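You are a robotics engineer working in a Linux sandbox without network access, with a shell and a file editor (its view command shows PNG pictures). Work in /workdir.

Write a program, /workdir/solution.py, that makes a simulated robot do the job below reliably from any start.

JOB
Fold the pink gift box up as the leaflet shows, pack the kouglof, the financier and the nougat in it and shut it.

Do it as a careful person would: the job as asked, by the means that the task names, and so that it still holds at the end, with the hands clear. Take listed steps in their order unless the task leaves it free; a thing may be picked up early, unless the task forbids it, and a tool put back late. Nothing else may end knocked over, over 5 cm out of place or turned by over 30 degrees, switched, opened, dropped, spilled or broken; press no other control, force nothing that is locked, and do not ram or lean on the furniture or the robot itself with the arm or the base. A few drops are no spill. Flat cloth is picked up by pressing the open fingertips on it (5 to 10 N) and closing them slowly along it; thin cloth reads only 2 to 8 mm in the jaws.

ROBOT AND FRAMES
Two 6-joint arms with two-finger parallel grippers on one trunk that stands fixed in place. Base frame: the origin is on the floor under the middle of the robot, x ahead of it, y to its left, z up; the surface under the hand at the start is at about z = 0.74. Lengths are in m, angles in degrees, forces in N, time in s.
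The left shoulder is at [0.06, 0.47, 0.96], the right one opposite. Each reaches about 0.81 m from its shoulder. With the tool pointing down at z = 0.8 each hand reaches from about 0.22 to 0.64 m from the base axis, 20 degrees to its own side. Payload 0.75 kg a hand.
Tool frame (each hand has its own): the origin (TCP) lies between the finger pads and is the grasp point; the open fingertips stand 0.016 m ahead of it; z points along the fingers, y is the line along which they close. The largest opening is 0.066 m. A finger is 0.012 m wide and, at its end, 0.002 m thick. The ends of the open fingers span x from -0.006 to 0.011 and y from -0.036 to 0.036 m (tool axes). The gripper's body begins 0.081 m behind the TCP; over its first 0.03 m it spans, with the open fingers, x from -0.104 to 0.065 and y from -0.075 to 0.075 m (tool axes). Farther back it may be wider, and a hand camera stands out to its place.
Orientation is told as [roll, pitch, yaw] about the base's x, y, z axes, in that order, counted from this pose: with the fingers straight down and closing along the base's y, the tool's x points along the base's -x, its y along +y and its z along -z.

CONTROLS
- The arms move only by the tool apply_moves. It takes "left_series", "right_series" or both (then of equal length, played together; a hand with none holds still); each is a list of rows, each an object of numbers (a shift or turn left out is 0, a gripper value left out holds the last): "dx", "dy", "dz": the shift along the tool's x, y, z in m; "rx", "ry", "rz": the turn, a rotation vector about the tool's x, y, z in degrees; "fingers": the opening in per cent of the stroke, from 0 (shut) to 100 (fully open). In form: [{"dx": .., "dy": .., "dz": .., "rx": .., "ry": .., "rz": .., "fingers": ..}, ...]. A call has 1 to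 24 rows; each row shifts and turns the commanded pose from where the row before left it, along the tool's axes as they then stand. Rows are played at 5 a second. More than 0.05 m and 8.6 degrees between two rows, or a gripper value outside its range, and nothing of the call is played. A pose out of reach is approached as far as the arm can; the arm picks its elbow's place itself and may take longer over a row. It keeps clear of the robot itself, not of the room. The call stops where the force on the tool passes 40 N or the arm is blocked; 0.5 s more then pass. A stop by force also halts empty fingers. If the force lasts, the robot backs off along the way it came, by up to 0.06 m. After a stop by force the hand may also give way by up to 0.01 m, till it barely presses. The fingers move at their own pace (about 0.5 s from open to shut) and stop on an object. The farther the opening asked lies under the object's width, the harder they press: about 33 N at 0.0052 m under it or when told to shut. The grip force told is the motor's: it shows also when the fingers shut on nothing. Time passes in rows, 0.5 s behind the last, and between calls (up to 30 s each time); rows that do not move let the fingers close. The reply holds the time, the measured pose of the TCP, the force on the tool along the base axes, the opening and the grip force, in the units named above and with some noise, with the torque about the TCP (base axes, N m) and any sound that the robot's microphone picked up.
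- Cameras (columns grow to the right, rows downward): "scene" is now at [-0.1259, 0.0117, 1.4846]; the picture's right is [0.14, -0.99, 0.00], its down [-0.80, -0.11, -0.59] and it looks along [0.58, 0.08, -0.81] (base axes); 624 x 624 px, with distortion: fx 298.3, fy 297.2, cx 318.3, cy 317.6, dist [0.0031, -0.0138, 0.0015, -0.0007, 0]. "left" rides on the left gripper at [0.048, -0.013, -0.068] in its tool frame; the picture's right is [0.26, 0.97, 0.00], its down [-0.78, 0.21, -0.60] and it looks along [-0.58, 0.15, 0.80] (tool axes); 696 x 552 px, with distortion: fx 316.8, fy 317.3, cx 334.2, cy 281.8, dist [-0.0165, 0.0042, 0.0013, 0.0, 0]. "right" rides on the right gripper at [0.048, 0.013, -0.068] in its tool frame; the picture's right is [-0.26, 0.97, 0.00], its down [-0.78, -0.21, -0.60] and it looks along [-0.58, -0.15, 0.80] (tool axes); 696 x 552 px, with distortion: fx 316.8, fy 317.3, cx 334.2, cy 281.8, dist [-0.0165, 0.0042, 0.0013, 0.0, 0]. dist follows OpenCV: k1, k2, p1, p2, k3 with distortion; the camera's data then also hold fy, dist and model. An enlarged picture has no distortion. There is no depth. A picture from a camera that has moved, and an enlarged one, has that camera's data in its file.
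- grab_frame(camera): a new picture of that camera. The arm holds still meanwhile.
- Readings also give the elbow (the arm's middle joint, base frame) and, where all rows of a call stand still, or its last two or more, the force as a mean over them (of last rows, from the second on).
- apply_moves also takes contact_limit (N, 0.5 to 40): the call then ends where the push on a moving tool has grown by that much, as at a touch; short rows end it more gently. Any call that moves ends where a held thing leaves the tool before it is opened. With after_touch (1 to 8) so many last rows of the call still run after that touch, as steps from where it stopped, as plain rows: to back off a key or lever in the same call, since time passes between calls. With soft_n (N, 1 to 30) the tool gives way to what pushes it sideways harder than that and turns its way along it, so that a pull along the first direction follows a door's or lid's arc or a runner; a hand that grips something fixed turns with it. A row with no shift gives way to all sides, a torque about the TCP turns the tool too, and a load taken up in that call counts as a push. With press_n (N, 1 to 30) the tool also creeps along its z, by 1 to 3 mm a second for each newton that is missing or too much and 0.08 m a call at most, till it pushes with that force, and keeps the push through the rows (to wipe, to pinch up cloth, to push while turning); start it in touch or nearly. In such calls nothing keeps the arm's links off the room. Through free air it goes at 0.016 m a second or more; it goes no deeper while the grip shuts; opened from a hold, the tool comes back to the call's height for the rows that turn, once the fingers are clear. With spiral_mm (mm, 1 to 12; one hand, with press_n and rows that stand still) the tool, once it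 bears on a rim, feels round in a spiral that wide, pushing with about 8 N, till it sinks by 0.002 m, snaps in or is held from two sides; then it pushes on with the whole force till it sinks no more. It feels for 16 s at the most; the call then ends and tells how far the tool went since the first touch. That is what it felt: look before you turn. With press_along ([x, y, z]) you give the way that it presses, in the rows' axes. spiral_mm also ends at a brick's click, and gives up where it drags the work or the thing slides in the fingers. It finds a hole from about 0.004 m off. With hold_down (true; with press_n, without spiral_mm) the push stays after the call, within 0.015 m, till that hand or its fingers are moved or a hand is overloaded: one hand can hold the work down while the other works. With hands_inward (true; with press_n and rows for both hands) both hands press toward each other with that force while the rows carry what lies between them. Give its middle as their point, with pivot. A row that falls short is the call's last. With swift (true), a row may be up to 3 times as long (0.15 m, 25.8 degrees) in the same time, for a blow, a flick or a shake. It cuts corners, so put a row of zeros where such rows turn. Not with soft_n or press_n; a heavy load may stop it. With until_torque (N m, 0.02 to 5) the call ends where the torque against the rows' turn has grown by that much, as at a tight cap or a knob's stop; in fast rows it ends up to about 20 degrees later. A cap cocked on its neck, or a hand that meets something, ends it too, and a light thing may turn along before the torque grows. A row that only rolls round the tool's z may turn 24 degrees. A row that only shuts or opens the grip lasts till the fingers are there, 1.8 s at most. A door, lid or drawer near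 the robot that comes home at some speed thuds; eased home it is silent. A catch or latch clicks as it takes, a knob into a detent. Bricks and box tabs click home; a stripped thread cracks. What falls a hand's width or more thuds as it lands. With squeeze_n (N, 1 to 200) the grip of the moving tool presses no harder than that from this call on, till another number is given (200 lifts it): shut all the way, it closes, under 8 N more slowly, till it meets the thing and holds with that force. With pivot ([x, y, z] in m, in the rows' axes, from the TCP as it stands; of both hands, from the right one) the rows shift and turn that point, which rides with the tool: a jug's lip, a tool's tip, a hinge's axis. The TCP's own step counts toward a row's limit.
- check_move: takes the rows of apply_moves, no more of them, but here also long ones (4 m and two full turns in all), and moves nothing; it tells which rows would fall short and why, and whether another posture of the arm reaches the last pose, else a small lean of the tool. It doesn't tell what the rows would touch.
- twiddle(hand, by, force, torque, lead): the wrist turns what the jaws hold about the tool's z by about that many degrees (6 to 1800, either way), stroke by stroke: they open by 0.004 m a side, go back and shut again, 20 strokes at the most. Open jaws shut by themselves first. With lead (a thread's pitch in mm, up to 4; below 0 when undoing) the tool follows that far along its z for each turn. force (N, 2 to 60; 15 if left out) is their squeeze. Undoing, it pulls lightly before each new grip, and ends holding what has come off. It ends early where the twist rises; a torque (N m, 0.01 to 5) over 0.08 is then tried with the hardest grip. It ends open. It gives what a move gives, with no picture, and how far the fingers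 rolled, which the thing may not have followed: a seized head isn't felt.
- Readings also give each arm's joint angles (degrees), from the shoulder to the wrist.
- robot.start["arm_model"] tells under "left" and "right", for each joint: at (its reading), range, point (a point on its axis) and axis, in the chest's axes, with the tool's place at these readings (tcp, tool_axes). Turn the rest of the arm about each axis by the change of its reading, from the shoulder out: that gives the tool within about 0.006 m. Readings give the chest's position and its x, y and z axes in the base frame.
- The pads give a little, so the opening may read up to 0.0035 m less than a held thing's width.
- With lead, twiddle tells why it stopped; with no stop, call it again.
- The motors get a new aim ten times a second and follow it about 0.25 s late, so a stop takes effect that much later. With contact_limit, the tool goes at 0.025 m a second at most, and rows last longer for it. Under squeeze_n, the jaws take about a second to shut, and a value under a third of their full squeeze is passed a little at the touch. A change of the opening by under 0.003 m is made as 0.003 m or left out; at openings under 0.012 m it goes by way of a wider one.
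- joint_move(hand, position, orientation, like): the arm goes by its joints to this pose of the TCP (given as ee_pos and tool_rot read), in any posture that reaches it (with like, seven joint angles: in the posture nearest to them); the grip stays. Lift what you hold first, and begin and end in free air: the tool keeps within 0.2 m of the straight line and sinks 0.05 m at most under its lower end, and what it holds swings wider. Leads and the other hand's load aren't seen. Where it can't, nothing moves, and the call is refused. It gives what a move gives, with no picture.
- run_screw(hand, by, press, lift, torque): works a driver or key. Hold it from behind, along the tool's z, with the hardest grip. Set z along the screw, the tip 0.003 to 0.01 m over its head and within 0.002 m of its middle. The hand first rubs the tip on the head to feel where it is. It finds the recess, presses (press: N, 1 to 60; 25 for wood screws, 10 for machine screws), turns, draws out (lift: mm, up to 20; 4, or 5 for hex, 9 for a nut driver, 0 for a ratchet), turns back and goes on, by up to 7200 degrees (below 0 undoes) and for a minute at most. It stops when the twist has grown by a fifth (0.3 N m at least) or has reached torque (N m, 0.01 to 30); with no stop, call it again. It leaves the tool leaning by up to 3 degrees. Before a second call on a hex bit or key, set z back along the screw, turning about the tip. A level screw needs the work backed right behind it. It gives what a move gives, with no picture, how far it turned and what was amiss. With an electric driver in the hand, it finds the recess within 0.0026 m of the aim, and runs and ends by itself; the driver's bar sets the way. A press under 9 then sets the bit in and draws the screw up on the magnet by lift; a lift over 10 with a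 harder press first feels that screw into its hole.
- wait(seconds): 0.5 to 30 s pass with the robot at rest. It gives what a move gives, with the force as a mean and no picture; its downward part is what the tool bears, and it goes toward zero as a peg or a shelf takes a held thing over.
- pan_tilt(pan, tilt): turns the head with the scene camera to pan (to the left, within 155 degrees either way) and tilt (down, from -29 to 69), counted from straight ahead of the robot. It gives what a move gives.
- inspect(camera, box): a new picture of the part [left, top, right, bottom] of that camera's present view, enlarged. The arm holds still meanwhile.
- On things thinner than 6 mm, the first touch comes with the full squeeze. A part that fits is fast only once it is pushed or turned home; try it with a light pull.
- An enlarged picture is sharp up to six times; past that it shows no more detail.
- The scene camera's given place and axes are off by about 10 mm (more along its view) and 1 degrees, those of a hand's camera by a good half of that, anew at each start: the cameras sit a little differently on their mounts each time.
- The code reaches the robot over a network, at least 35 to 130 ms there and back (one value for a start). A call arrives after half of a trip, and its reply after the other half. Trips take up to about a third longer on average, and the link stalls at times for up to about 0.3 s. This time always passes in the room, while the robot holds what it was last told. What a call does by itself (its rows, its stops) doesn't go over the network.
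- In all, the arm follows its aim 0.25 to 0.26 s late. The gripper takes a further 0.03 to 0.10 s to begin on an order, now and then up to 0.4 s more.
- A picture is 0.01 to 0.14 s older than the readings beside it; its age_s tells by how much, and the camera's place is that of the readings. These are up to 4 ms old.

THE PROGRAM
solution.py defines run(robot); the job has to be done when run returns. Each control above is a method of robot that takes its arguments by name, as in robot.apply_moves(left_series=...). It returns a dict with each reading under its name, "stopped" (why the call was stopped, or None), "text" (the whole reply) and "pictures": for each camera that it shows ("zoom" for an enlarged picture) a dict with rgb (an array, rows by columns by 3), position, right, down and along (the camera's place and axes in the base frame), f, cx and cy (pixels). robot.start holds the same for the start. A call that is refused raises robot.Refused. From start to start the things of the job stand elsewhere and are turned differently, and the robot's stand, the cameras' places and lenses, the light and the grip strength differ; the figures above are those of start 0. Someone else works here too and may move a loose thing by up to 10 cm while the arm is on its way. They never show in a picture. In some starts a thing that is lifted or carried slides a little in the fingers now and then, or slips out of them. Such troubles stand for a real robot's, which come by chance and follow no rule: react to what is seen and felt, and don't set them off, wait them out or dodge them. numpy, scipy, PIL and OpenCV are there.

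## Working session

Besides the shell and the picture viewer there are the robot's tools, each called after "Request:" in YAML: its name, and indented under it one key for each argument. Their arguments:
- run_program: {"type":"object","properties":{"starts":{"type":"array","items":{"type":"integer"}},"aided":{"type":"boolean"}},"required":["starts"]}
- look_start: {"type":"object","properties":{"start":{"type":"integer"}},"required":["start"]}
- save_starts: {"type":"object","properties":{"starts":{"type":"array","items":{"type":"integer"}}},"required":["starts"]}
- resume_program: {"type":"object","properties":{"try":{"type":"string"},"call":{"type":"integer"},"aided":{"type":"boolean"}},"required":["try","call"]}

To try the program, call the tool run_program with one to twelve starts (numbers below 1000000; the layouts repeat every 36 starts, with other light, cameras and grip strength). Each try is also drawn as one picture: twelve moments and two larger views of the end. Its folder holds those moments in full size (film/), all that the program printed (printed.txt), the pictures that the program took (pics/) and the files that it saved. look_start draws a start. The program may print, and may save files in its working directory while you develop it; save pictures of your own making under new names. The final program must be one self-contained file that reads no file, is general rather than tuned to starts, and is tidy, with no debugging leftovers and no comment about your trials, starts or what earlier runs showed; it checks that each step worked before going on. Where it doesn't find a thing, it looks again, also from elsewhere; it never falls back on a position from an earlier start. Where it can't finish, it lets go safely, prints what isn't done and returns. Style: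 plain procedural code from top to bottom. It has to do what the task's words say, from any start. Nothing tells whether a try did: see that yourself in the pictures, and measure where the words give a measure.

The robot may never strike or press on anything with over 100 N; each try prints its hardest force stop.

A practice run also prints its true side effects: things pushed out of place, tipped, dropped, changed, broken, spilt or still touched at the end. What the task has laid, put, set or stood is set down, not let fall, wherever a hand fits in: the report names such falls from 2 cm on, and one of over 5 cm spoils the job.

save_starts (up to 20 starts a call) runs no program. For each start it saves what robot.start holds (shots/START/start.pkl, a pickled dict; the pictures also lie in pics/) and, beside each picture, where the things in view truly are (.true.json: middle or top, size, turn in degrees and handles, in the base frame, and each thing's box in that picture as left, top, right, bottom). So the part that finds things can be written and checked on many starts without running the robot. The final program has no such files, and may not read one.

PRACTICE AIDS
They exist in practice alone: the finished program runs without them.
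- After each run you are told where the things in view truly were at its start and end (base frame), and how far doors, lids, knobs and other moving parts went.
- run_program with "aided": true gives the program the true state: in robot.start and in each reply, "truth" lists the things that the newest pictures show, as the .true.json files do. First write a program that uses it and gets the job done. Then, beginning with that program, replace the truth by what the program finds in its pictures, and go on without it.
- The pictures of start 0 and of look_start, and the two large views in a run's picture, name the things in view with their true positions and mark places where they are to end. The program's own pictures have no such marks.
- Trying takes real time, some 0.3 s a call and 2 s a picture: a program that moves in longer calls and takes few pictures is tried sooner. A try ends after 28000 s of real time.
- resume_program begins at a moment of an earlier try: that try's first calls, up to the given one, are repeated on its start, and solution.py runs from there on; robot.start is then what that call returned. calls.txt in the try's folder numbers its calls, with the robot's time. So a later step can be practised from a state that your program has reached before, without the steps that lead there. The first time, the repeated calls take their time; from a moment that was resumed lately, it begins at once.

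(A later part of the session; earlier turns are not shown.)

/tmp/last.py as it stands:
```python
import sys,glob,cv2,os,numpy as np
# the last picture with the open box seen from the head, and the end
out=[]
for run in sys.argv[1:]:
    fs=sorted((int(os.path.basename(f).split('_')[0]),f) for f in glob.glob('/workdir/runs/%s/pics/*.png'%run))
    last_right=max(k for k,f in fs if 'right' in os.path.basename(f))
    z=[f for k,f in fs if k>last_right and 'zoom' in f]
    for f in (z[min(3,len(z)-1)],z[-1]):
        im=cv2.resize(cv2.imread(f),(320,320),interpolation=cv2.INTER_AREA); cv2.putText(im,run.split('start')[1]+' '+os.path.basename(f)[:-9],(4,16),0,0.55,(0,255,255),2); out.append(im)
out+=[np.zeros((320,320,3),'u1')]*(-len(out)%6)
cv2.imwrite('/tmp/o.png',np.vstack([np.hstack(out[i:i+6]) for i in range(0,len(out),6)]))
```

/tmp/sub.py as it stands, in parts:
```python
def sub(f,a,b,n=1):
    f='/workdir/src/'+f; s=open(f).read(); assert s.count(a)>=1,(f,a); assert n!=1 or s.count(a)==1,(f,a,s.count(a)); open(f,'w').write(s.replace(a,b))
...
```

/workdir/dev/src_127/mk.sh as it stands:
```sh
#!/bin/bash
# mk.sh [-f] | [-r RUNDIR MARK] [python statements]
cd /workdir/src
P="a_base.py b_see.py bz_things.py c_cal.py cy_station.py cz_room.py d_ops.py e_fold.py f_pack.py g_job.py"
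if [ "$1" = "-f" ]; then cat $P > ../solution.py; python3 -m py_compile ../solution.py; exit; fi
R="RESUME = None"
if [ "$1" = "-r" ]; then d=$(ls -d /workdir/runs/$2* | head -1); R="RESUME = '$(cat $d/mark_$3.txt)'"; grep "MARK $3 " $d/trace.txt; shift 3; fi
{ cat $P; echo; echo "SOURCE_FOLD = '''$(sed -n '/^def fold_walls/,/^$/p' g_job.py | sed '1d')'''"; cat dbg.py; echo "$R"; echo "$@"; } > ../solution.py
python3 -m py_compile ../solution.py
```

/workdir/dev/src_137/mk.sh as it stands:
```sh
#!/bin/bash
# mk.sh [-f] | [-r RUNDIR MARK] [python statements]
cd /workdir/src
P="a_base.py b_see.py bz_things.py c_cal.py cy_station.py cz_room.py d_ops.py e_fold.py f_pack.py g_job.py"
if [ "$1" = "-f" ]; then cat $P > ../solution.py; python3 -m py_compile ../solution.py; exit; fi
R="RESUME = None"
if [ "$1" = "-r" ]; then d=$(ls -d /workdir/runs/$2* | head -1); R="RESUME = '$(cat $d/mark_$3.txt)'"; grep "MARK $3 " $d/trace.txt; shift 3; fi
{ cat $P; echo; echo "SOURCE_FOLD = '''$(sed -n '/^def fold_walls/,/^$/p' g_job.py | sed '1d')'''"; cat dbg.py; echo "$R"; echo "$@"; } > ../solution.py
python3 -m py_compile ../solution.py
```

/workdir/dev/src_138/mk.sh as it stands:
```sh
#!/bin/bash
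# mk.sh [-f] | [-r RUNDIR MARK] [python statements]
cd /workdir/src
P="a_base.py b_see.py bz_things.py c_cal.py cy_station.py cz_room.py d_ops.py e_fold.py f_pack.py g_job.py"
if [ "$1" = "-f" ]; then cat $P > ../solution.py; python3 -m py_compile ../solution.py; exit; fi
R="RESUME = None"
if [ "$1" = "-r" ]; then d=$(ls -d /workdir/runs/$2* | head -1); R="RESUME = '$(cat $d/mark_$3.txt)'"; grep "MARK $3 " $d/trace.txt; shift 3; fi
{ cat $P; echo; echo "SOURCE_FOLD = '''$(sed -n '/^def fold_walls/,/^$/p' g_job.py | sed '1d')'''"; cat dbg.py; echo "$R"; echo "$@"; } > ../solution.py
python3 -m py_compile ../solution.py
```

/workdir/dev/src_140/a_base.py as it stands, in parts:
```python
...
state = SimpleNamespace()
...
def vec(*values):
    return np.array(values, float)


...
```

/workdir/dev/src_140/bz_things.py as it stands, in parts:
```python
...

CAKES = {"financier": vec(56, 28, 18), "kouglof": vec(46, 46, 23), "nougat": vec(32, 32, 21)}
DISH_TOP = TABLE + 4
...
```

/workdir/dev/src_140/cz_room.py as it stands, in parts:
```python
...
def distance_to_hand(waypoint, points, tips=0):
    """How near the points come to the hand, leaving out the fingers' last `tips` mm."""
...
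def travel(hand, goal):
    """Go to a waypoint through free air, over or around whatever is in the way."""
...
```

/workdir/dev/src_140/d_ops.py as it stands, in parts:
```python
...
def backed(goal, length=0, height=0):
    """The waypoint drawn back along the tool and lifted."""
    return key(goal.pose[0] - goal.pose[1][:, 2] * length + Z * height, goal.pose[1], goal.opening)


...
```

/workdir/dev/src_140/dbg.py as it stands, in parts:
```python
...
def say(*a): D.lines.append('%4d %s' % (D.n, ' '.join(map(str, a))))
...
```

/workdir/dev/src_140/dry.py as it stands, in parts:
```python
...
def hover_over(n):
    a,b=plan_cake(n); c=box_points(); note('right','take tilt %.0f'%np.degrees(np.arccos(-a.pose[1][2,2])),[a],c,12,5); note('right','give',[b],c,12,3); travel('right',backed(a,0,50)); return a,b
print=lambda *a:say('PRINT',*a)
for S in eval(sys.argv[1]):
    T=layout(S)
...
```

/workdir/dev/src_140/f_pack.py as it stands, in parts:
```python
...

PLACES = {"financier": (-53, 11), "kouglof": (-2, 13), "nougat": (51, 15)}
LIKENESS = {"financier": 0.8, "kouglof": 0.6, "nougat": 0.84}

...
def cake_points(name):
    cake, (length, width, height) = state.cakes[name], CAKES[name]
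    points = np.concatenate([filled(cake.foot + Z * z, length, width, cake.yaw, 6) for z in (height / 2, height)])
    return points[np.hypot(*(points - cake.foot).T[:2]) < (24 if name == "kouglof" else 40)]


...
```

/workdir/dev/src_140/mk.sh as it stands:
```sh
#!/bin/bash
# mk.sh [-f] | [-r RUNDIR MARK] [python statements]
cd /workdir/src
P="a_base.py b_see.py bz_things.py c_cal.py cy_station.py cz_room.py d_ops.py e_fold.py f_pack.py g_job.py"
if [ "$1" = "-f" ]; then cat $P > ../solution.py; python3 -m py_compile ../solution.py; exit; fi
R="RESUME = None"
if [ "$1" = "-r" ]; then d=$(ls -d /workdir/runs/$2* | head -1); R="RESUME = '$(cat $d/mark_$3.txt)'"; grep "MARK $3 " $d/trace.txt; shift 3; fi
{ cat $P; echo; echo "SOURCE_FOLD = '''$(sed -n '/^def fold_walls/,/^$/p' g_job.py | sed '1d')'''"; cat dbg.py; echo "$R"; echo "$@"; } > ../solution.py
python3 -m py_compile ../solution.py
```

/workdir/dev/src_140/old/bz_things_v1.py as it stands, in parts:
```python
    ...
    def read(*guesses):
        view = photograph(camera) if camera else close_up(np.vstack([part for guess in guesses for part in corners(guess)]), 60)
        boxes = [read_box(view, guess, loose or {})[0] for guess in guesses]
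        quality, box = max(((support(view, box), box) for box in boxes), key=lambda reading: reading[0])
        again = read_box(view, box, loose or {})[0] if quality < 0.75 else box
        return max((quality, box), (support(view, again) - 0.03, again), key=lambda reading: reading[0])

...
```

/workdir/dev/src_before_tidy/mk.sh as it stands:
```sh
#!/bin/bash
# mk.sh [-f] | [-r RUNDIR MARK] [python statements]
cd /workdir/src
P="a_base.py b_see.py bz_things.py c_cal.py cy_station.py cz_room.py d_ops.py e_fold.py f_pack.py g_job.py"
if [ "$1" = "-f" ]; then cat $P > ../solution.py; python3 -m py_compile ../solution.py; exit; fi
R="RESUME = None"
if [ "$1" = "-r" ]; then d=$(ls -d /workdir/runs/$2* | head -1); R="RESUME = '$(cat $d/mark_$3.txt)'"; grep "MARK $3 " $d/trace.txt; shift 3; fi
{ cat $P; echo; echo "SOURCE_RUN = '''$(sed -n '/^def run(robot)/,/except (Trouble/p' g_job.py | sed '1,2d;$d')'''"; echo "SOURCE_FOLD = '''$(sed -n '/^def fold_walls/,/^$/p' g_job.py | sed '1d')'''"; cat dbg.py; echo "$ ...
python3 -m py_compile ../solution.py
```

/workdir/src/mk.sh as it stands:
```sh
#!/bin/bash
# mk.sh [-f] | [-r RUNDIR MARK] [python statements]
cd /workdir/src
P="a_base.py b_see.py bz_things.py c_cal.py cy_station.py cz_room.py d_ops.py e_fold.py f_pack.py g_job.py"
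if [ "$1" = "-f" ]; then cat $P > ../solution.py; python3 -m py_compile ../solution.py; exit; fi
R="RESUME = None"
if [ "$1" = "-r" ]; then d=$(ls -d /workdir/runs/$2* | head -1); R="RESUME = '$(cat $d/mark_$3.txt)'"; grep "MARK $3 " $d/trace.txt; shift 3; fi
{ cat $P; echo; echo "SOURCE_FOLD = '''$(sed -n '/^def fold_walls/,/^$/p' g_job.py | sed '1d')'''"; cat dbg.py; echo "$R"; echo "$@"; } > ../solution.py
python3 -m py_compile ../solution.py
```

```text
truly, parts that move: pink gift box front wall turns from 90 (shut) to 0 (open) degrees: 0 at the start, 0 to 145.7 on the way, 89.1 at the end; pink gift box left outer wall turns from 90 (shut) to 0 (open) degrees: -0 at the start, -0.1 to 90.5 on the way, 89.5 at the end; pink gift box back wall turns from 90 (shut) to 0 (open) degrees: -0 at the start, -0 to 147.2 on the way, 91.3 at the end; pink gift box left front ear turns from 90 (shut) to 0 (open) degrees: -0 at the start, -21.6 to 163 on the way, 89.4 at the end; pink gift box left back ear turns from 90 (shut) to 0 (open) degrees: 0 at the start, -28.7 to 145.6 on the way, 89.5 at the end; pink gift box left wall top turns from 90 (shut) to 0 (open) degrees: -0 at the start, -0.4 to 91.4 on the way, 88.4 at the end; pink gift box right inner wall turns from 90 (shut) to 0 (open) degrees: 0 at the start, 0 to 108.7 on the way, 84.6 at the end; pink gift box left inner wall turns from 90 (shut) to 0 (open) degrees: -0 at the start, -0 to 109.6 on the way, 90.9 at the end
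The box is folded, packed and shut.

start 78: the program ran to its end; ended at 1481 s after 847 calls; force stops 0; side effects: none; picture: runs/140_start78/film.png
truly, at the start (base frame, m): pink gift box middle [0.376, 0.142, 0.741], turned -71.0 degrees; kouglof middle [0.492, -0.235, 0.755], turned 97.0 degrees; pink gift box inside top [0.38, 0.143, 0.743], turned -71.0 degrees; financier middle [0.412, -0.244, 0.753], turned 97.0 degrees; nougat middle [0.333, -0.254, 0.754], turned 97.0 degrees; pink gift box front wall middle [0.3, 0.116, 0.741], turned to 0.0 degrees (shut 90.0, open 0.0); pink gift box right front ear middle [0.343, -0.004, 0.741], turned to -0.0 degrees (shut 90.0, open 0.0); pink gift box right outer wall middle [0.421, 0.012, 0.741], turned to -0.0 degrees (shut 90.0, open 0.0); pink gift box back wall middle [0.452, 0.169, 0.741], turned to -0.0 degrees (shut 90.0, open 0.0); pink gift box left front ear middle [0.259, 0.236, 0.741], turned to -0.0 degrees (shut 90.0, open 0.0); pink gift box right wall top middle [0.432, -0.018, 0.741], turned to -0.0 degrees (shut 90.0, open 0.0); pink gift box right back ear middle [0.492, 0.048, 0.741], turned to 0.0 degrees (shut 90.0, open 0.0); pink gift box left outer wall middle [0.331, 0.272, 0.741], turned to -0.0 degrees (shut 90.0, open 0.0); pink gift box right inner wall middle [0.442, -0.048, 0.741], turned to 0.0 degrees (shut 90.0, open 0.0); pink gift box left back ear middle [0.409, 0.288, 0.741], turned to 0.0 degrees (shut 90.0, open 0.0); pink gift box left wall top middle [0.32, 0.303, 0.741], turned to -0.0 degrees (shut 90.0, open 0.0)
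truly, at the end (base frame, m): pink gift box middle [0.314, 0.106, 0.741], turned -89.0 degrees; twine spool middle [0.415, -0.44, 0.757], turned 180.0 degrees; pink gift box left wall top middle [0.311, 0.211, 0.8], turned to 88.8 degrees (shut 90.0, open 0.0); pink gift box left outer wall middle [0.311, 0.215, 0.771], turned to 89.5 degrees (shut 90.0, open 0.0); pink gift box left front ear middle [0.282, 0.211, 0.769], turned to 89.4 degrees (shut 90.0, open 0.0); pink gift box left inner wall middle [0.311, 0.208, 0.771], turned to 90.4 degrees (shut 90.0, open 0.0); pink gift box left lid wing middle [0.312, 0.201, 0.776], turned to 96.1 degrees (shut 90.0, open 0.0); slate platter middle [0.485, 0.52, 0.743], turned -90.0 degrees; gold cake dish middle [0.412, -0.245, 0.744], turned 97.0 degrees; twine spool middle [0.535, -0.44, 0.757], turned 180.0 degrees; pink gift box lid middle [0.314, 0.106, 0.797], turned to 91.3 degrees (shut 90.0, open 0.0); pink gift box front wall middle [0.262, 0.105, 0.77], turned to 89.1 degrees (shut 90.0, open 0.0); pink gift box tuck flap middle [0.265, 0.105, 0.769], turned to 88.2 degrees (shut 90.0, open 0.0); pink gift box back wall middle [0.364, 0.107, 0.771], turned to 91.3 degrees (shut 90.0, open 0.0)
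truly, parts that move: pink gift box front wall turns from 90 (shut) to 0 (open) degrees: 0 at the start, 0 to 147.7 on the way, 89.1 at the end; pink gift box right front ear turns from 90 (shut) to 0 (open) degrees: -0 at the start, -27.1 to 152.7 on the way, 89.4 at the end; pink gift box right outer wall turns from 90 (shut) to 0 (open) degrees: -0 at the start, -0.1 to 90.5 on the way, 89.5 at the end; pink gift box back wall turns from 90 (shut) to 0 (open) degrees: -0 at the start, -0 to 150.7 on the way, 91.3 at the end; pink gift box left front ear turns from 90 (shut) to 0 (open) degrees: -0 at the start, -27.1 to 148.2 on the way, 89.4 at the end; pink gift box right wall top turns from 90 (shut) to 0 (open) degrees: -0 at the start, -0.7 to 98.3 on the way, 94.8 at the end; pink gift box right back ear turns from 90 (shut) to 0 (open) degrees: 0 at the start, -43.7 to 152.3 on the way, 89.5 at the end; pink gift box left outer wall turns from 90 (shut) to 0 (open) degrees: -0 at the start, -0.1 to 90.4 on the way, 89.5 at the end
The box is folded, packed and shut.

start 79: the program ran to its end; ended at 1427 s after 807 calls; force stops 0; side effects: none; picture: runs/140_start79/film.png
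truly, at the start (base frame, m): pink gift box middle [0.244, 0.147, 0.741], turned -112.0 degrees; kouglof middle [0.436, -0.186, 0.755], turned 107.0 degrees; pink gift box inside top [0.248, 0.145, 0.743], turned -112.0 degrees; financier middle [0.36, -0.209, 0.753], turned 107.0 degrees; nougat middle [0.283, -0.232, 0.754], turned 107.0 degrees; pink gift box back wall middle [0.319, 0.116, 0.741], turned to -0.0 degrees (shut 90.0, open 0.0); pink gift box lid middle [0.392, 0.087, 0.741], turned to -0.0 degrees (shut 90.0, open 0.0); pink gift box right lid wing middle [0.348, -0.023, 0.741], turned to 0.0 degrees (shut 90.0, open 0.0); pink gift box right back ear middle [0.27, -0.001, 0.741], turned to 0.0 degrees (shut 90.0, open 0.0); pink gift box tuck flap middle [0.462, 0.059, 0.741], turned to -0.0 degrees (shut 90.0, open 0.0); pink gift box left lid wing middle [0.437, 0.196, 0.741], turned to 0.0 degrees (shut 90.0, open 0.0); pink gift box left back ear middle [0.365, 0.235, 0.741], turned to 0.0 degrees (shut 90.0, open 0.0); pink gift box right outer wall middle [0.193, 0.019, 0.741], turned to -0.0 degrees (shut 90.0, open 0.0); pink gift box left outer wall middle [0.296, 0.274, 0.741], turned to -0.0 degrees (shut 90.0, open 0.0); gold cake dish middle [0.36, -0.209, 0.744], turned 107.0 degrees; pink gift box front wall middle [0.17, 0.177, 0.741], turned to 0.0 degrees (shut 90.0, open 0.0)
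truly, at the end (base frame, m): pink gift box middle [0.325, 0.114, 0.741], turned -90.0 degrees; twine spool middle [0.315, -0.44, 0.757], turned 180.0 degrees; slate platter middle [0.385, 0.52, 0.743], turned -90.0 degrees; pink gift box left wall top middle [0.324, 0.219, 0.8], turned to 89.6 degrees (shut 90.0, open 0.0); twine spool middle [0.435, -0.44, 0.757], turned 180.0 degrees; pink gift box left outer wall middle [0.324, 0.223, 0.771], turned to 89.5 degrees (shut 90.0, open 0.0); pink gift box left front ear middle [0.295, 0.219, 0.769], turned to 89.4 degrees (shut 90.0, open 0.0); pink gift box left inner wall middle [0.324, 0.216, 0.771], turned to 89.6 degrees (shut 90.0, open 0.0); pink gift box left lid wing middle [0.325, 0.209, 0.776], turned to 96.5 degrees (shut 90.0, open 0.0); gold cake dish middle [0.36, -0.209, 0.744], turned 107.0 degrees; pink gift box lid middle [0.325, 0.114, 0.797], turned to 91.3 degrees (shut 90.0, open 0.0); pink gift box front wall middle [0.273, 0.114, 0.77], turned to 89.1 degrees (shut 90.0, open 0.0); pink gift box tuck flap middle [0.276, 0.114, 0.769], turned to 88.2 degrees (shut 90.0, open 0.0); pink gift box back wall middle [0.375, 0.114, 0.771], turned to 91.3 degrees (shut 90.0, open 0.0)
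truly, parts that move: pink gift box back wall turns from 90 (shut) to 0 (open) degrees: -0 at the start, -0 to 154.8 on the way, 91.3 at the end; pink gift box lid turns from 90 (shut) to 0 (open) degrees: -0 at the start, -48.8 to 91.4 on the way, 91.3 at the end; pink gift box right lid wing turns from 90 (shut) to 0 (open) degrees: 0 at the start, -6.6 to 166.1 on the way, 98.5 at the end; pink gift box right back ear turns from 90 (shut) to 0 (open) degrees: 0 at the start, -58.5 to 150.1 on the way, 89.5 at the end; pink gift box tuck flap turns from 90 (shut) to 0 (open) degrees: -0 at the start, -0 to 116.5 on the way, 88.2 at the end; pink gift box left lid wing turns from 90 (shut) to 0 (open) degrees: 0 at the start, 0 to 163 on the way, 96.5 at the end; pink gift box left back ear turns from 90 (shut) to 0 (open) degrees: 0 at the start, -58.5 to 152.5 on the way, 89.5 at the end; pink gift box right outer wall turns from 90 (shut) to 0 (open) degrees: -0 at the start, -0.1 to 90.4 on the way, 89.6 at the end
The box is folded, packed and shut.

start 80: the program ran to its end; ended at 1489 s after 847 calls; force stops 0; side effects: none; picture: runs/140_start80/film.png
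truly, at the start (base frame, m): pink gift box middle [0.377, 0.147, 0.741], turned -91.0 degrees; kouglof middle [0.586, -0.15, 0.755], turned 110.0 degrees; pink gift box inside top [0.381, 0.147, 0.743], turned -91.0 degrees; financier middle [0.51, -0.178, 0.753], turned 110.0 degrees; nougat middle [0.435, -0.205, 0.754], turned 110.0 degrees; gold cake dish middle [0.51, -0.178, 0.744], turned 110.0 degrees; twine spool middle [0.465, -0.39, 0.757], turned -180.0 degrees; pink gift box right inner wall middle [0.373, -0.055, 0.741], turned to 0.0 degrees (shut 90.0, open 0.0); pink gift box front wall middle [0.297, 0.148, 0.741], turned to 0.0 degrees (shut 90.0, open 0.0); pink gift box right front ear middle [0.295, 0.021, 0.741], turned to -0.0 degrees (shut 90.0, open 0.0); pink gift box right wall top middle [0.374, -0.023, 0.741], turned to -0.0 degrees (shut 90.0, open 0.0); pink gift box right outer wall middle [0.374, 0.009, 0.741], turned to -0.0 degrees (shut 90.0, open 0.0); twine spool middle [0.585, -0.39, 0.757], turned -180.0 degrees; pink gift box right back ear middle [0.454, 0.018, 0.741], turned to 0.0 degrees (shut 90.0, open 0.0); pink gift box left front ear middle [0.3, 0.275, 0.741], turned to -0.0 degrees (shut 90.0, open 0.0); pink gift box back wall middle [0.458, 0.145, 0.741], turned to -0.0 degrees (shut 90.0, open 0.0)
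truly, at the end (base frame, m): pink gift box middle [0.32, 0.117, 0.741], turned -88.0 degrees; pink gift box left wall top middle [0.317, 0.222, 0.8], turned to 88.2 degrees (shut 90.0, open 0.0); pink gift box left outer wall middle [0.317, 0.226, 0.771], turned to 89.5 degrees (shut 90.0, open 0.0); pink gift box left front ear middle [0.287, 0.221, 0.769], turned to 89.4 degrees (shut 90.0, open 0.0); pink gift box left inner wall middle [0.317, 0.218, 0.772], turned to 91.1 degrees (shut 90.0, open 0.0); pink gift box left lid wing middle [0.318, 0.212, 0.776], turned to 96.5 degrees (shut 90.0, open 0.0); twine spool middle [0.465, -0.39, 0.757], turned -180.0 degrees; pink gift box lid middle [0.32, 0.117, 0.797], turned to 91.3 degrees (shut 90.0, open 0.0); pink gift box front wall middle [0.268, 0.116, 0.77], turned to 89.1 degrees (shut 90.0, open 0.0); pink gift box tuck flap middle [0.271, 0.116, 0.769], turned to 88.2 degrees (shut 90.0, open 0.0); slate platter middle [0.535, 0.57, 0.743], turned -90.0 degrees; pink gift box back wall middle [0.37, 0.118, 0.771], turned to 91.3 degrees (shut 90.0, open 0.0); twine spool middle [0.585, -0.39, 0.757], turned -180.0 degrees; gold cake dish middle [0.51, -0.178, 0.744], turned 110.0 degrees
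truly, parts that move: pink gift box right inner wall turns from 90 (shut) to 0 (open) degrees: 0 at the start, 0 to 109.9 on the way, 84.5 at the end; pink gift box front wall turns from 90 (shut) to 0 (open) degrees: 0 at the start, 0 to 150 on the way, 89.1 at the end; pink gift box right front ear turns from 90 (shut) to 0 (open) degrees: -0 at the start, -34.5 to 151.9 on the way, 89.4 at the end; pink gift box right wall top turns from 90 (shut) to 0 (open) degrees: -0 at the start, -0.6 to 97.7 on the way, 94.7 at the end; pink gift box right outer wall turns from 90 (shut) to 0 (open) degrees: -0 at the start, -0.1 to 90.5 on the way, 89.6 at the end; pink gift box right back ear turns from 90 (shut) to 0 (open) degrees: 0 at the start, -29.9 to 149.3 on the way, 89.5 at the end; pink gift box left front ear turns from 90 (shut) to 0 (open) degrees: -0 at the start, -34.5 to 150.8 on the way, 89.4 at the end; pink gift box back wall turns from 90 (shut) to 0 (open) degrees: -0 at the start, -0 to 147.4 on the way, 91.3 at the end
The box is folded, packed and shut.

start 81: the program ran to its end; ended at 1525 s after 835 calls; force stops 0; side effects: none; picture: runs/140_start81/film.png
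truly, at the start (base frame, m): pink gift box middle [0.247, 0.174, 0.741], turned -94.0 degrees; kouglof middle [0.383, -0.118, 0.755], turned -92.0 degrees; pink gift box inside top [0.251, 0.174, 0.743], turned -94.0 degrees; financier middle [0.463, -0.121, 0.753], turned -92.0 degrees; nougat middle [0.543, -0.124, 0.754], turned -92.0 degrees; pink gift box lid middle [0.406, 0.163, 0.741], turned to -0.0 degrees (shut 90.0, open 0.0); pink gift box back wall middle [0.328, 0.168, 0.741], turned to -0.0 degrees (shut 90.0, open 0.0); pink gift box tuck flap middle [0.481, 0.157, 0.741], turned to -0.0 degrees (shut 90.0, open 0.0); pink gift box right lid wing middle [0.398, 0.045, 0.741], turned to 0.0 degrees (shut 90.0, open 0.0); pink gift box left lid wing middle [0.415, 0.28, 0.741], turned to 0.0 degrees (shut 90.0, open 0.0); pink gift box right back ear middle [0.317, 0.041, 0.741], turned to 0.0 degrees (shut 90.0, open 0.0); pink gift box left back ear middle [0.335, 0.296, 0.741], turned to 0.0 degrees (shut 90.0, open 0.0); pink gift box right outer wall middle [0.237, 0.037, 0.741], turned to -0.0 degrees (shut 90.0, open 0.0); pink gift box left outer wall middle [0.257, 0.311, 0.741], turned to -0.0 degrees (shut 90.0, open 0.0); gold cake dish middle [0.463, -0.121, 0.744], turned -92.0 degrees; pink gift box right wall top middle [0.235, 0.005, 0.741], turned to -0.0 degrees (shut 90.0, open 0.0)
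truly, at the end (base frame, m): pink gift box middle [0.334, 0.116, 0.741], turned -90.0 degrees; twine spool middle [0.365, -0.34, 0.757], turned 180.0 degrees; pink gift box left wall top middle [0.334, 0.221, 0.8], turned to 88.6 degrees (shut 90.0, open 0.0); pink gift box left front ear middle [0.304, 0.221, 0.769], turned to 89.4 degrees (shut 90.0, open 0.0); pink gift box left outer wall middle [0.334, 0.224, 0.771], turned to 89.5 degrees (shut 90.0, open 0.0); pink gift box left inner wall middle [0.334, 0.217, 0.771], turned to 90.7 degrees (shut 90.0, open 0.0); pink gift box left lid wing middle [0.335, 0.211, 0.776], turned to 95.8 degrees (shut 90.0, open 0.0); twine spool middle [0.485, -0.34, 0.757], turned 180.0 degrees; slate platter middle [0.435, 0.62, 0.743], turned -90.0 degrees; pink gift box lid middle [0.334, 0.116, 0.797], turned to 91.3 degrees (shut 90.0, open 0.0); pink gift box front wall middle [0.282, 0.116, 0.77], turned to 89.1 degrees (shut 90.0, open 0.0); pink gift box tuck flap middle [0.285, 0.116, 0.769], turned to 88.2 degrees (shut 90.0, open 0.0); pink gift box back wall middle [0.385, 0.116, 0.771], turned to 91.3 degrees (shut 90.0, open 0.0); gold cake dish middle [0.463, -0.121, 0.744], turned -92.0 degrees
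truly, parts that move: pink gift box lid turns from 90 (shut) to 0 (open) degrees: -0 at the start, -45.6 to 91.4 on the way, 91.3 at the end; pink gift box back wall turns from 90 (shut) to 0 (open) degrees: -0 at the start, -0 to 153.2 on the way, 91.3 at the end; pink gift box tuck flap turns from 90 (shut) to 0 (open) degrees: -0 at the start, -9 to 121.5 on the way, 88.2 at the end; pink gift box right lid wing turns from 90 (shut) to 0 (open) degrees: 0 at the start, -4.9 to 170.3 on the way, 95.1 at the end; pink gift box left lid wing turns from 90 (shut) to 0 (open) degrees: 0 at the start, 0 to 161.9 on the way, 95.8 at the end; pink gift box right back ear turns from 90 (shut) to 0 (open) degrees: 0 at the start, -52.9 to 147.1 on the way, 89.5 at the end; pink gift box left back ear turns from 90 (shut) to 0 (open) degrees: 0 at the start, -52.9 to 151.2 on the way, 89.5 at the end; pink gift box right outer wall turns from 90 (shut) to 0 (open) degrees: -0 at the start, -0.1 to 90.5 on the way, 89.6 at the end
The box is folded, packed and shut.
```

```bash
cd /workdir/src; cmp ../solution.py ../dev/solution_140.py && echo same; cmp ../solution.py ../runs/140_start81/solution.py && echo same-as-run; python3 /tmp/last.py 140_start{73,74,75,76,77,78,79,80,81}
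```

```text
same
same-as-run
```

View /tmp/o.png

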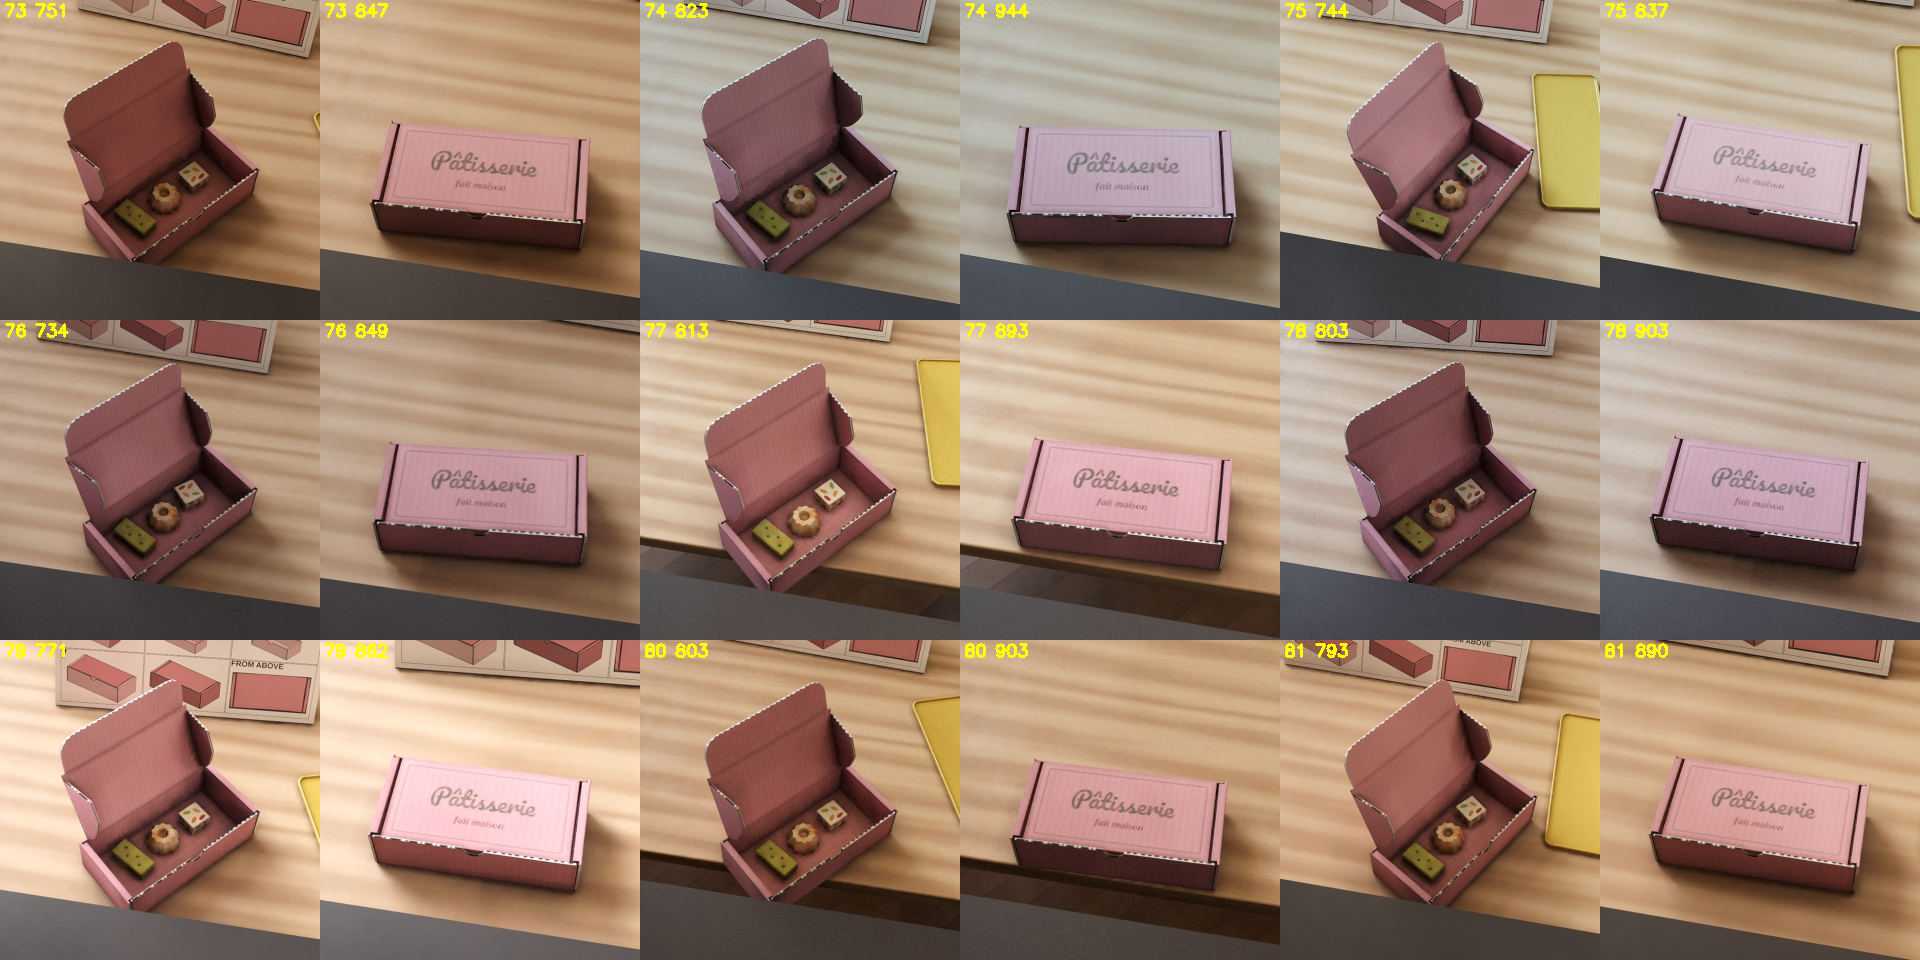

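```bash
cd /workdir/src; python3 - <<'E'
exec(open('/tmp/sub.py').read())
sub('bz_things.py','CAKES = {"financier": vec(56, 28, 18), "kouglof": vec(46, 46, 23), "nougat": vec(32, 32, 21)}','CAKES = {"kouglof": vec(46, 46, 23), "financier": vec(56, 28, 18), "nougat": vec(32, 32, 21)}')
s=open('dry.py').read()
s=s.replace("travel('right',backed(a,0,50)); return a,b","o=np.concatenate([cake_points(k) for k in state.cakes if k!=n]); say('PRINT','%s take %.0f open %.0f give %.0f'%(n[:3],distance_to_hand(a,o),a.opening,distance_to_hand(b,o))); travel('right',backed(a,0,50)); return a,b")
s=s.replace("print=lambda *a:say('PRINT',*a)","print=lambda *a:say('PRINT',*a)\nif os.environ.get('OLD'): CAKES={k:CAKES[k] for k in ('financier','kouglof','nougat')}")
open('dry2.py','w').write(s)
E
./mk.sh "D.trace=set(); LAST=99"; (timeout 170 python3 dry2.py "[0,12,13,17]" > /tmp/d1.txt & OLD=1 timeout 170 python3 dry2.py "[0,12,13,17]" > /tmp/d2.txt; wait); ./mk.sh -f; echo new; grep -o "^[0-9]* \|pack[^;]*;" /tmp/d1.txt | tr -d '\n' | sed 's/;\([0-9]\)/\n\1/g; s/pack\.[a-z]*://g; s/PRINT //g'; echo; echo old;  grep -o "^[0-9]* \|pack[^;]*;" /tmp/d2.txt | tr -d '\n' | sed 's/;\([0-9]\)/\n\1/g; s/pack\.[a-z]*://g; s/PRINT //g'; echo; sed -n 150,185p f_pack.py
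```

```text
new
0 kou take 40 open 66 give 40 ;r box -4 ;fin take 30 open 48 give 1 ;nou take 40 open 52 give 1 
12 kou take 24 open 66 give 40 ;r box -4 ;fin take 30 open 48 give 4 ;nou take 40 open 52 give 2 
13 kou take 24 open 66 give 40 ;r plat 0 ;fin take 30 open 48 give 0 ;move r set_down plat 0 ;nou take 40 open 52 give -0 
17 kou take 24 open 66 give 40 ;fin take 30 open 48 give 2 ;nou take 40 open 52 give 1 ;
old
0 r box 3 ;fin take 24 open 48 give 40 ;kou take 40 open 66 give -3 ;nou take 40 open 52 give 1 
12 fin take 24 open 48 give 40 ;kou take 40 open 66 give -3 ;nou take 40 open 52 give 2 
13 r plat 0 ;fin take 23 open 48 give 40 ;move r set_down plat 0 ;kou take 40 open 66 give -1 ;nou take 40 open 52 give -0 
17 fin take 24 open 48 give 40 ;kou take 40 open 66 give -3 ;nou take 40 open 52 give 1 ;
    state.carrying, state.arms["right"].opening = None, goal.opening
    move("right", goal, goal, goal)
    move("right", backed(goal, 0, 76), step=15, squeeze_n=200)


def pack(name):
    """Take a cake and set it down in the box."""
    hand, width = "right", CAKES[name][1]
    taken, given = hover_over(name)
    travel(hand, backed(taken, 0, 35))
    settle(hand)
    move(hand, taken, step=12)
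    settle(hand)
    move(hand, *[key(*taken.pose, width + 8)] * 2)
    for newtons in (2.5, 3.5, 4.5):
        grip(hand, newtons)
        rest(0.5)
        if state.reading["right_finger_force"] > 3.2:
            break
    if gap(hand) < 14:
        raise Trouble("the %s is not between the fingers" % name)
    state.carrying = SimpleNamespace(name=name, width=gap(hand), origin=taken)
    given.opening = min(OPEN, max(given.opening, gap(hand) + 7))
    move(hand, backed(here(hand), 0, 45), step=12)
    set_down(given)
    state.cakes[name].foot = free_place(name)


def hold_wall():
    """Press the box on the table at the top of its right wall, clear of the lid's way."""
    if holding("right", "wall"):
        return
    clear_hands()
    look()
    point = at(100, -15, 61)
    how = easiest("right", lambda *how: [key(point + Z * 5, stance(*how), 0)], (0, -15), (50, 56, 44), (0, 180),
```

```bash
cd /workdir/src; cat >> dry2.py <<'E'
E
python3 - <<'E'
s=open('/workdir/src/dry2.py').read()
s=s.replace("if os.environ.get('OLD')","if os.environ.get('P'): PLACES=eval(os.environ['P'])\nfold_walls0=None\nif os.environ.get('OLD')")
open('/workdir/src/dry2.py','w').write(s)
E
./mk.sh "D.trace=set(); LAST=99"; show(){ grep -o "^[0-9]* \|pack[^;]*;" $1 | tr -d '\n' | sed 's/;\([0-9]\)/\n\1/g; s/pack\.[a-z]*://g; s/PRINT //g'; echo; }
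(P='{"kouglof":(-44,13),"financier":(8,11),"nougat":(52,15)}' timeout 170 python3 dry2.py "[0,12,13]" > /tmp/d1.txt & P='{"kouglof":(2,13),"financier":(-52,11),"nougat":(55,15)}' timeout 170 python3 dry2.py "[0,12,13]" > /tmp/d2.txt; wait); ./mk.sh -f; show /tmp/d1.txt; show /tmp/d2.txt
```

```text
0 r box 1 ;kou take 20 open 66 give 40 ;fin take 30 open 48 give 2 ;nou take 40 open 52 give -2 
12 kou take 24 open 66 give 40 ;fin take 29 open 48 give 3 ;nou take 40 open 52 give -3 
13 kou take 24 open 66 give 40 ;fin take 30 open 48 give 3 ;nou take 40 open 52 give -0 ;
0 kou take 40 open 66 give 40 ;fin take 30 open 48 give 1 ;r box 1 ;nou take 40 open 52 give 1 
12 kou take 24 open 66 give 40 ;fin take 30 open 48 give 4 ;r box 1 ;nou take 40 open 52 give 2 
13 kou take 24 open 66 give 40 ;r plat 0 ;fin take 30 open 48 give 3 ;move r set_down plat 0 ;nou take 40 open 52 give -0 ;
```

```bash
cd /workdir/src; python3 - <<'E'
exec(open('/tmp/sub.py').read())
sub('f_pack.py','PLACES = {"financier": (-53, 11), "kouglof": (-2, 13), "nougat": (51, 15)}','PLACES = {"kouglof": (2, 13), "financier": (-52, 11), "nougat": (54, 15)}')
sub('f_pack.py','LIKENESS = {"financier": 0.8, "kouglof": 0.6, "nougat": 0.84}','LIKENESS = {"kouglof": 0.6, "financier": 0.8, "nougat": 0.84}')
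E
./mk.sh "D.trace=set(); LAST=99"; timeout 100 python3 dry2.py "[0]"; ./mk.sh -f; diff ../dev/solution_140.py ../solution.py; python3 -m py_compile ../solution.py && cp ../solution.py ../dev/solution_141.py; rm -rf ../dev/src_141; cp -r . ../dev/src_141
```

```text
0 ; s[310,205,-62] ; s[310,205,-62] ; c[,380,200,-107] ; c[355,210,-93] ; c[330,120,-81] ; crease_top.r:r things 4 ; c[330,110,-97] ; c[305,70,-52] ; pack.kouglof:PRINT kou take 40 open 66 give 40 ; pack.financier:PRINT fin take 30 open 48 give 1 ; pack.nougat:r box 2 ; pack.nougat:PRINT nou take 40 open 52 give -0 ; c[335,110,-85] ; (23s)
745c745
< CAKES = {"financier": vec(56, 28, 18), "kouglof": vec(46, 46, 23), "nougat": vec(32, 32, 21)}
---
> CAKES = {"kouglof": vec(46, 46, 23), "financier": vec(56, 28, 18), "nougat": vec(32, 32, 21)}
1795,1796c1795,1796
< PLACES = {"financier": (-53, 11), "kouglof": (-2, 13), "nougat": (51, 15)}
< LIKENESS = {"financier": 0.8, "kouglof": 0.6, "nougat": 0.84}
---
> PLACES = {"kouglof": (2, 13), "financier": (-52, 11), "nougat": (54, 15)}
> LIKENESS = {"kouglof": 0.6, "financier": 0.8, "nougat": 0.84}
```

Request:
run_program:
  starts: [82,83,84,85,86,87,88,89,90,91]

```text
start 82: the program ran to its end; ended at 1402 s after 760 calls; force stops 0; side effects: none; picture: runs/141_start82/film.png
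truly, at the start (base frame, m): pink gift box middle [0.218, 0.032, 0.741], turned -80.0 degrees; kouglof middle [0.492, -0.294, 0.755], turned 64.0 degrees; pink gift box inside top [0.221, 0.033, 0.743], turned -80.0 degrees; financier middle [0.42, -0.259, 0.753], turned 64.0 degrees; nougat middle [0.348, -0.224, 0.754], turned 64.0 degrees; pink gift box lid middle [0.375, 0.06, 0.741], turned to -0.0 degrees (shut 90.0, open 0.0); pink gift box back wall middle [0.297, 0.046, 0.741], turned to -0.0 degrees (shut 90.0, open 0.0); pink gift box right lid wing middle [0.395, -0.056, 0.741], turned to 0.0 degrees (shut 90.0, open 0.0); twine spool middle [0.435, -0.44, 0.757], turned -180.0 degrees; twine spool middle [0.315, -0.44, 0.757], turned -180.0 degrees; pink gift box tuck flap middle [0.449, 0.073, 0.741], turned to -0.0 degrees (shut 90.0, open 0.0); pink gift box right back ear middle [0.318, -0.08, 0.741], turned to 0.0 degrees (shut 90.0, open 0.0); pink gift box left lid wing middle [0.354, 0.176, 0.741], turned to 0.0 degrees (shut 90.0, open 0.0); pink gift box left back ear middle [0.273, 0.171, 0.741], turned to 0.0 degrees (shut 90.0, open 0.0); gold cake dish middle [0.42, -0.259, 0.744], turned 64.0 degrees; pink gift box right outer wall middle [0.242, -0.103, 0.741], turned to -0.0 degrees (shut 90.0, open 0.0)
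truly, at the end (base frame, m): pink gift box middle [0.323, 0.112, 0.741], turned -90.0 degrees; twine spool middle [0.315, -0.44, 0.757], turned -180.0 degrees; slate platter middle [0.385, 0.52, 0.743], turned -90.0 degrees; twine spool middle [0.435, -0.44, 0.757], turned -180.0 degrees; pink gift box left wall top middle [0.324, 0.217, 0.8], turned to 89.5 degrees (shut 90.0, open 0.0); pink gift box left front ear middle [0.294, 0.217, 0.769], turned to 89.4 degrees (shut 90.0, open 0.0); pink gift box left outer wall middle [0.324, 0.221, 0.771], turned to 89.5 degrees (shut 90.0, open 0.0); pink gift box left inner wall middle [0.324, 0.214, 0.771], turned to 89.8 degrees (shut 90.0, open 0.0); pink gift box left lid wing middle [0.325, 0.208, 0.776], turned to 93.3 degrees (shut 90.0, open 0.0); gold cake dish middle [0.42, -0.259, 0.744], turned 64.0 degrees; pink gift box lid middle [0.323, 0.112, 0.797], turned to 91.3 degrees (shut 90.0, open 0.0); pink gift box front wall middle [0.271, 0.113, 0.77], turned to 89.1 degrees (shut 90.0, open 0.0); pink gift box tuck flap middle [0.274, 0.113, 0.769], turned to 88.2 degrees (shut 90.0, open 0.0); pink gift box back wall middle [0.374, 0.112, 0.771], turned to 91.3 degrees (shut 90.0, open 0.0)
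truly, parts that move: pink gift box lid turns from 90 (shut) to 0 (open) degrees: -0 at the start, -39.2 to 91.4 on the way, 91.3 at the end; pink gift box back wall turns from 90 (shut) to 0 (open) degrees: -0 at the start, -0 to 148.3 on the way, 91.3 at the end; pink gift box right lid wing turns from 90 (shut) to 0 (open) degrees: 0 at the start, -1.4 to 162.7 on the way, 89 at the end; pink gift box tuck flap turns from 90 (shut) to 0 (open) degrees: -0 at the start, -0 to 123.1 on the way, 88.2 at the end; pink gift box right back ear turns from 90 (shut) to 0 (open) degrees: 0 at the start, -33.8 to 145.6 on the way, 89.5 at the end; pink gift box left lid wing turns from 90 (shut) to 0 (open) degrees: 0 at the start, 0 to 162.7 on the way, 93.3 at the end; pink gift box left back ear turns from 90 (shut) to 0 (open) degrees: 0 at the start, -33.8 to 148.4 on the way, 89.5 at the end; pink gift box right outer wall turns from 90 (shut) to 0 (open) degrees: -0 at the start, -0.1 to 90.4 on the way, 89.5 at the end
The box is folded, packed and shut.

start 83: the program ran to its end; ended at 1471 s after 843 calls; force stops 0; side effects: none; picture: runs/141_start83/film.png
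truly, at the start (base frame, m): pink gift box middle [0.318, 0.246, 0.741], turned -98.0 degrees; kouglof middle [0.568, -0.215, 0.755], turned 14.0 degrees; pink gift box inside top [0.322, 0.245, 0.743], turned -98.0 degrees; financier middle [0.548, -0.138, 0.753], turned 14.0 degrees; nougat middle [0.528, -0.06, 0.754], turned 14.0 degrees; pink gift box back wall middle [0.398, 0.234, 0.741], turned to -0.0 degrees (shut 90.0, open 0.0); pink gift box front wall middle [0.238, 0.257, 0.741], turned to 0.0 degrees (shut 90.0, open 0.0); pink gift box lid middle [0.476, 0.223, 0.741], turned to -0.0 degrees (shut 90.0, open 0.0); pink gift box right back ear middle [0.378, 0.108, 0.741], turned to 0.0 degrees (shut 90.0, open 0.0); pink gift box right outer wall middle [0.298, 0.11, 0.741], turned to -0.0 degrees (shut 90.0, open 0.0); pink gift box left back ear middle [0.415, 0.36, 0.741], turned to 0.0 degrees (shut 90.0, open 0.0); pink gift box left outer wall middle [0.338, 0.382, 0.741], turned to -0.0 degrees (shut 90.0, open 0.0); pink gift box right front ear middle [0.221, 0.131, 0.741], turned to -0.0 degrees (shut 90.0, open 0.0); pink gift box right wall top middle [0.293, 0.078, 0.741], turned to -0.0 degrees (shut 90.0, open 0.0); pink gift box left front ear middle [0.258, 0.383, 0.741], turned to -0.0 degrees (shut 90.0, open 0.0); pink gift box right lid wing middle [0.459, 0.106, 0.741], turned to 0.0 degrees (shut 90.0, open 0.0)
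truly, at the end (base frame, m): pink gift box middle [0.326, 0.112, 0.741], turned -87.0 degrees; pink gift box left wall top middle [0.32, 0.217, 0.8], turned to 90.3 degrees (shut 90.0, open 0.0); twine spool middle [0.415, -0.34, 0.757], turned -180.0 degrees; pink gift box left outer wall middle [0.32, 0.22, 0.771], turned to 89.5 degrees (shut 90.0, open 0.0); pink gift box left front ear middle [0.291, 0.215, 0.769], turned to 89.4 degrees (shut 90.0, open 0.0); pink gift box left inner wall middle [0.321, 0.213, 0.771], turned to 89.0 degrees (shut 90.0, open 0.0); pink gift box left lid wing middle [0.322, 0.207, 0.776], turned to 95.2 degrees (shut 90.0, open 0.0); twine spool middle [0.535, -0.34, 0.757], turned -180.0 degrees; pink gift box lid middle [0.327, 0.112, 0.797], turned to 91.3 degrees (shut 90.0, open 0.0); slate platter middle [0.485, 0.62, 0.743], turned -90.0 degrees; pink gift box front wall middle [0.274, 0.109, 0.77], turned to 89.1 degrees (shut 90.0, open 0.0); pink gift box tuck flap middle [0.277, 0.109, 0.769], turned to 88.2 degrees (shut 90.0, open 0.0); pink gift box back wall middle [0.377, 0.115, 0.771], turned to 91.3 degrees (shut 90.0, open 0.0)
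truly, parts that move: pink gift box back wall turns from 90 (shut) to 0 (open) degrees: -0 at the start, -0 to 153.2 on the way, 91.3 at the end; pink gift box front wall turns from 90 (shut) to 0 (open) degrees: 0 at the start, 0 to 148.5 on the way, 89.1 at the end; pink gift box lid turns from 90 (shut) to 0 (open) degrees: -0 at the start, -45.2 to 91.4 on the way, 91.3 at the end; pink gift box right back ear turns from 90 (shut) to 0 (open) degrees: 0 at the start, -52.7 to 148.2 on the way, 89.5 at the end; pink gift box right outer wall turns from 90 (shut) to 0 (open) degrees: -0 at the start, -0.1 to 90.5 on the way, 89.6 at the end; pink gift box left back ear turns from 90 (shut) to 0 (open) degrees: 0 at the start, -52.7 to 159.2 on the way, 89.5 at the end; pink gift box left outer wall turns from 90 (shut) to 0 (open) degrees: -0 at the start, -0.1 to 90.7 on the way, 89.5 at the end; pink gift box right front ear turns from 90 (shut) to 0 (open) degrees: -0 at the start, -28.2 to 151.4 on the way, 89.4 at the end
The box is folded, packed and shut.

start 84: the program ran to its end; ended at 1327 s after 804 calls; force stops 0; side effects: wj kouglof was dropped, not set down; kouglof was let fall 5 cm into its place; picture: runs/141_start84/film.png
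truly, at the start (base frame, m): pink gift box middle [0.285, 0.036, 0.741], turned -77.0 degrees; kouglof middle [0.525, -0.321, 0.755], turned 7.0 degrees; pink gift box inside top [0.289, 0.037, 0.743], turned -77.0 degrees; financier middle [0.515, -0.241, 0.753], turned 7.0 degrees; nougat middle [0.505, -0.162, 0.754], turned 7.0 degrees; twine spool middle [0.365, -0.44, 0.757], turned 180.0 degrees; pink gift box right inner wall middle [0.331, -0.16, 0.741], turned to 0.0 degrees (shut 90.0, open 0.0); twine spool middle [0.485, -0.44, 0.757], turned 180.0 degrees; gold cake dish middle [0.515, -0.241, 0.744], turned 7.0 degrees; pink gift box right wall top middle [0.324, -0.129, 0.741], turned to -0.0 degrees (shut 90.0, open 0.0); pink gift box back wall middle [0.364, 0.055, 0.741], turned to -0.0 degrees (shut 90.0, open 0.0); pink gift box front wall middle [0.207, 0.018, 0.741], turned to 0.0 degrees (shut 90.0, open 0.0); pink gift box right outer wall middle [0.317, -0.098, 0.741], turned to -0.0 degrees (shut 90.0, open 0.0); pink gift box right back ear middle [0.391, -0.07, 0.741], turned to 0.0 degrees (shut 90.0, open 0.0); pink gift box right front ear middle [0.237, -0.106, 0.741], turned to -0.0 degrees (shut 90.0, open 0.0); pink gift box left outer wall middle [0.254, 0.17, 0.741], turned to -0.0 degrees (shut 90.0, open 0.0)
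truly, at the end (base frame, m): pink gift box middle [0.322, 0.047, 0.741], turned -42.0 degrees; kouglof middle [0.331, 0.051, 0.754], turned 150.0 degrees; pink gift box inside top [0.325, 0.05, 0.743], turned -42.0 degrees; financier middle [0.29, 0.091, 0.752], turned 58.0 degrees; nougat middle [0.328, 0.049, 0.776], turned 48.0 degrees; twine spool middle [0.365, -0.44, 0.757], turned 180.0 degrees; slate platter middle [0.435, 0.52, 0.743], turned -90.0 degrees; pink gift box left lid wing middle [0.285, 0.146, 0.854], turned to 99.2 degrees (shut 90.0, open 0.0); twine spool middle [0.485, -0.44, 0.757], turned 180.0 degrees; pink gift box tuck flap middle [0.38, 0.112, 0.918], turned to 20.5 degrees (shut 90.0, open 0.0); pink gift box left wall top middle [0.243, 0.117, 0.8], turned to 88.4 degrees (shut 90.0, open 0.0); pink gift box lid middle [0.368, 0.098, 0.846], turned to -21.2 degrees (shut 90.0, open 0.0); pink gift box left outer wall middle [0.241, 0.119, 0.771], turned to 89.5 degrees (shut 90.0, open 0.0); gold cake dish middle [0.515, -0.241, 0.744], turned 7.0 degrees; pink gift box back wall middle [0.356, 0.085, 0.771], turned to 90.2 degrees (shut 90.0, open 0.0)
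truly, parts that move: pink gift box right inner wall turns from 90 (shut) to 0 (open) degrees: 0 at the start, 0 to 108.8 on the way, 92.3 at the end; pink gift box right wall top turns from 90 (shut) to 0 (open) degrees: -0 at the start, -0.5 to 98.8 on the way, 87 at the end; pink gift box back wall turns from 90 (shut) to 0 (open) degrees: -0 at the start, -0 to 152.5 on the way, 90.2 at the end; pink gift box front wall turns from 90 (shut) to 0 (open) degrees: 0 at the start, 0 to 146 on the way, 89.7 at the end; pink gift box right outer wall turns from 90 (shut) to 0 (open) degrees: -0 at the start, -0.1 to 90.5 on the way, 89.5 at the end; pink gift box right back ear turns from 90 (shut) to 0 (open) degrees: 0 at the start, -50.2 to 145.5 on the way, 89.4 at the end; pink gift box right front ear turns from 90 (shut) to 0 (open) degrees: -0 at the start, -22.3 to 152.9 on the way, 89.4 at the end; pink gift box left outer wall turns from 90 (shut) to 0 (open) degrees: -0 at the start, -0.1 to 90.5 on the way, 89.5 at the end
While packing the cakes: the kouglof is not in sight.
Not done: packing the cakes, shutting the box (the kouglof is not in sight).

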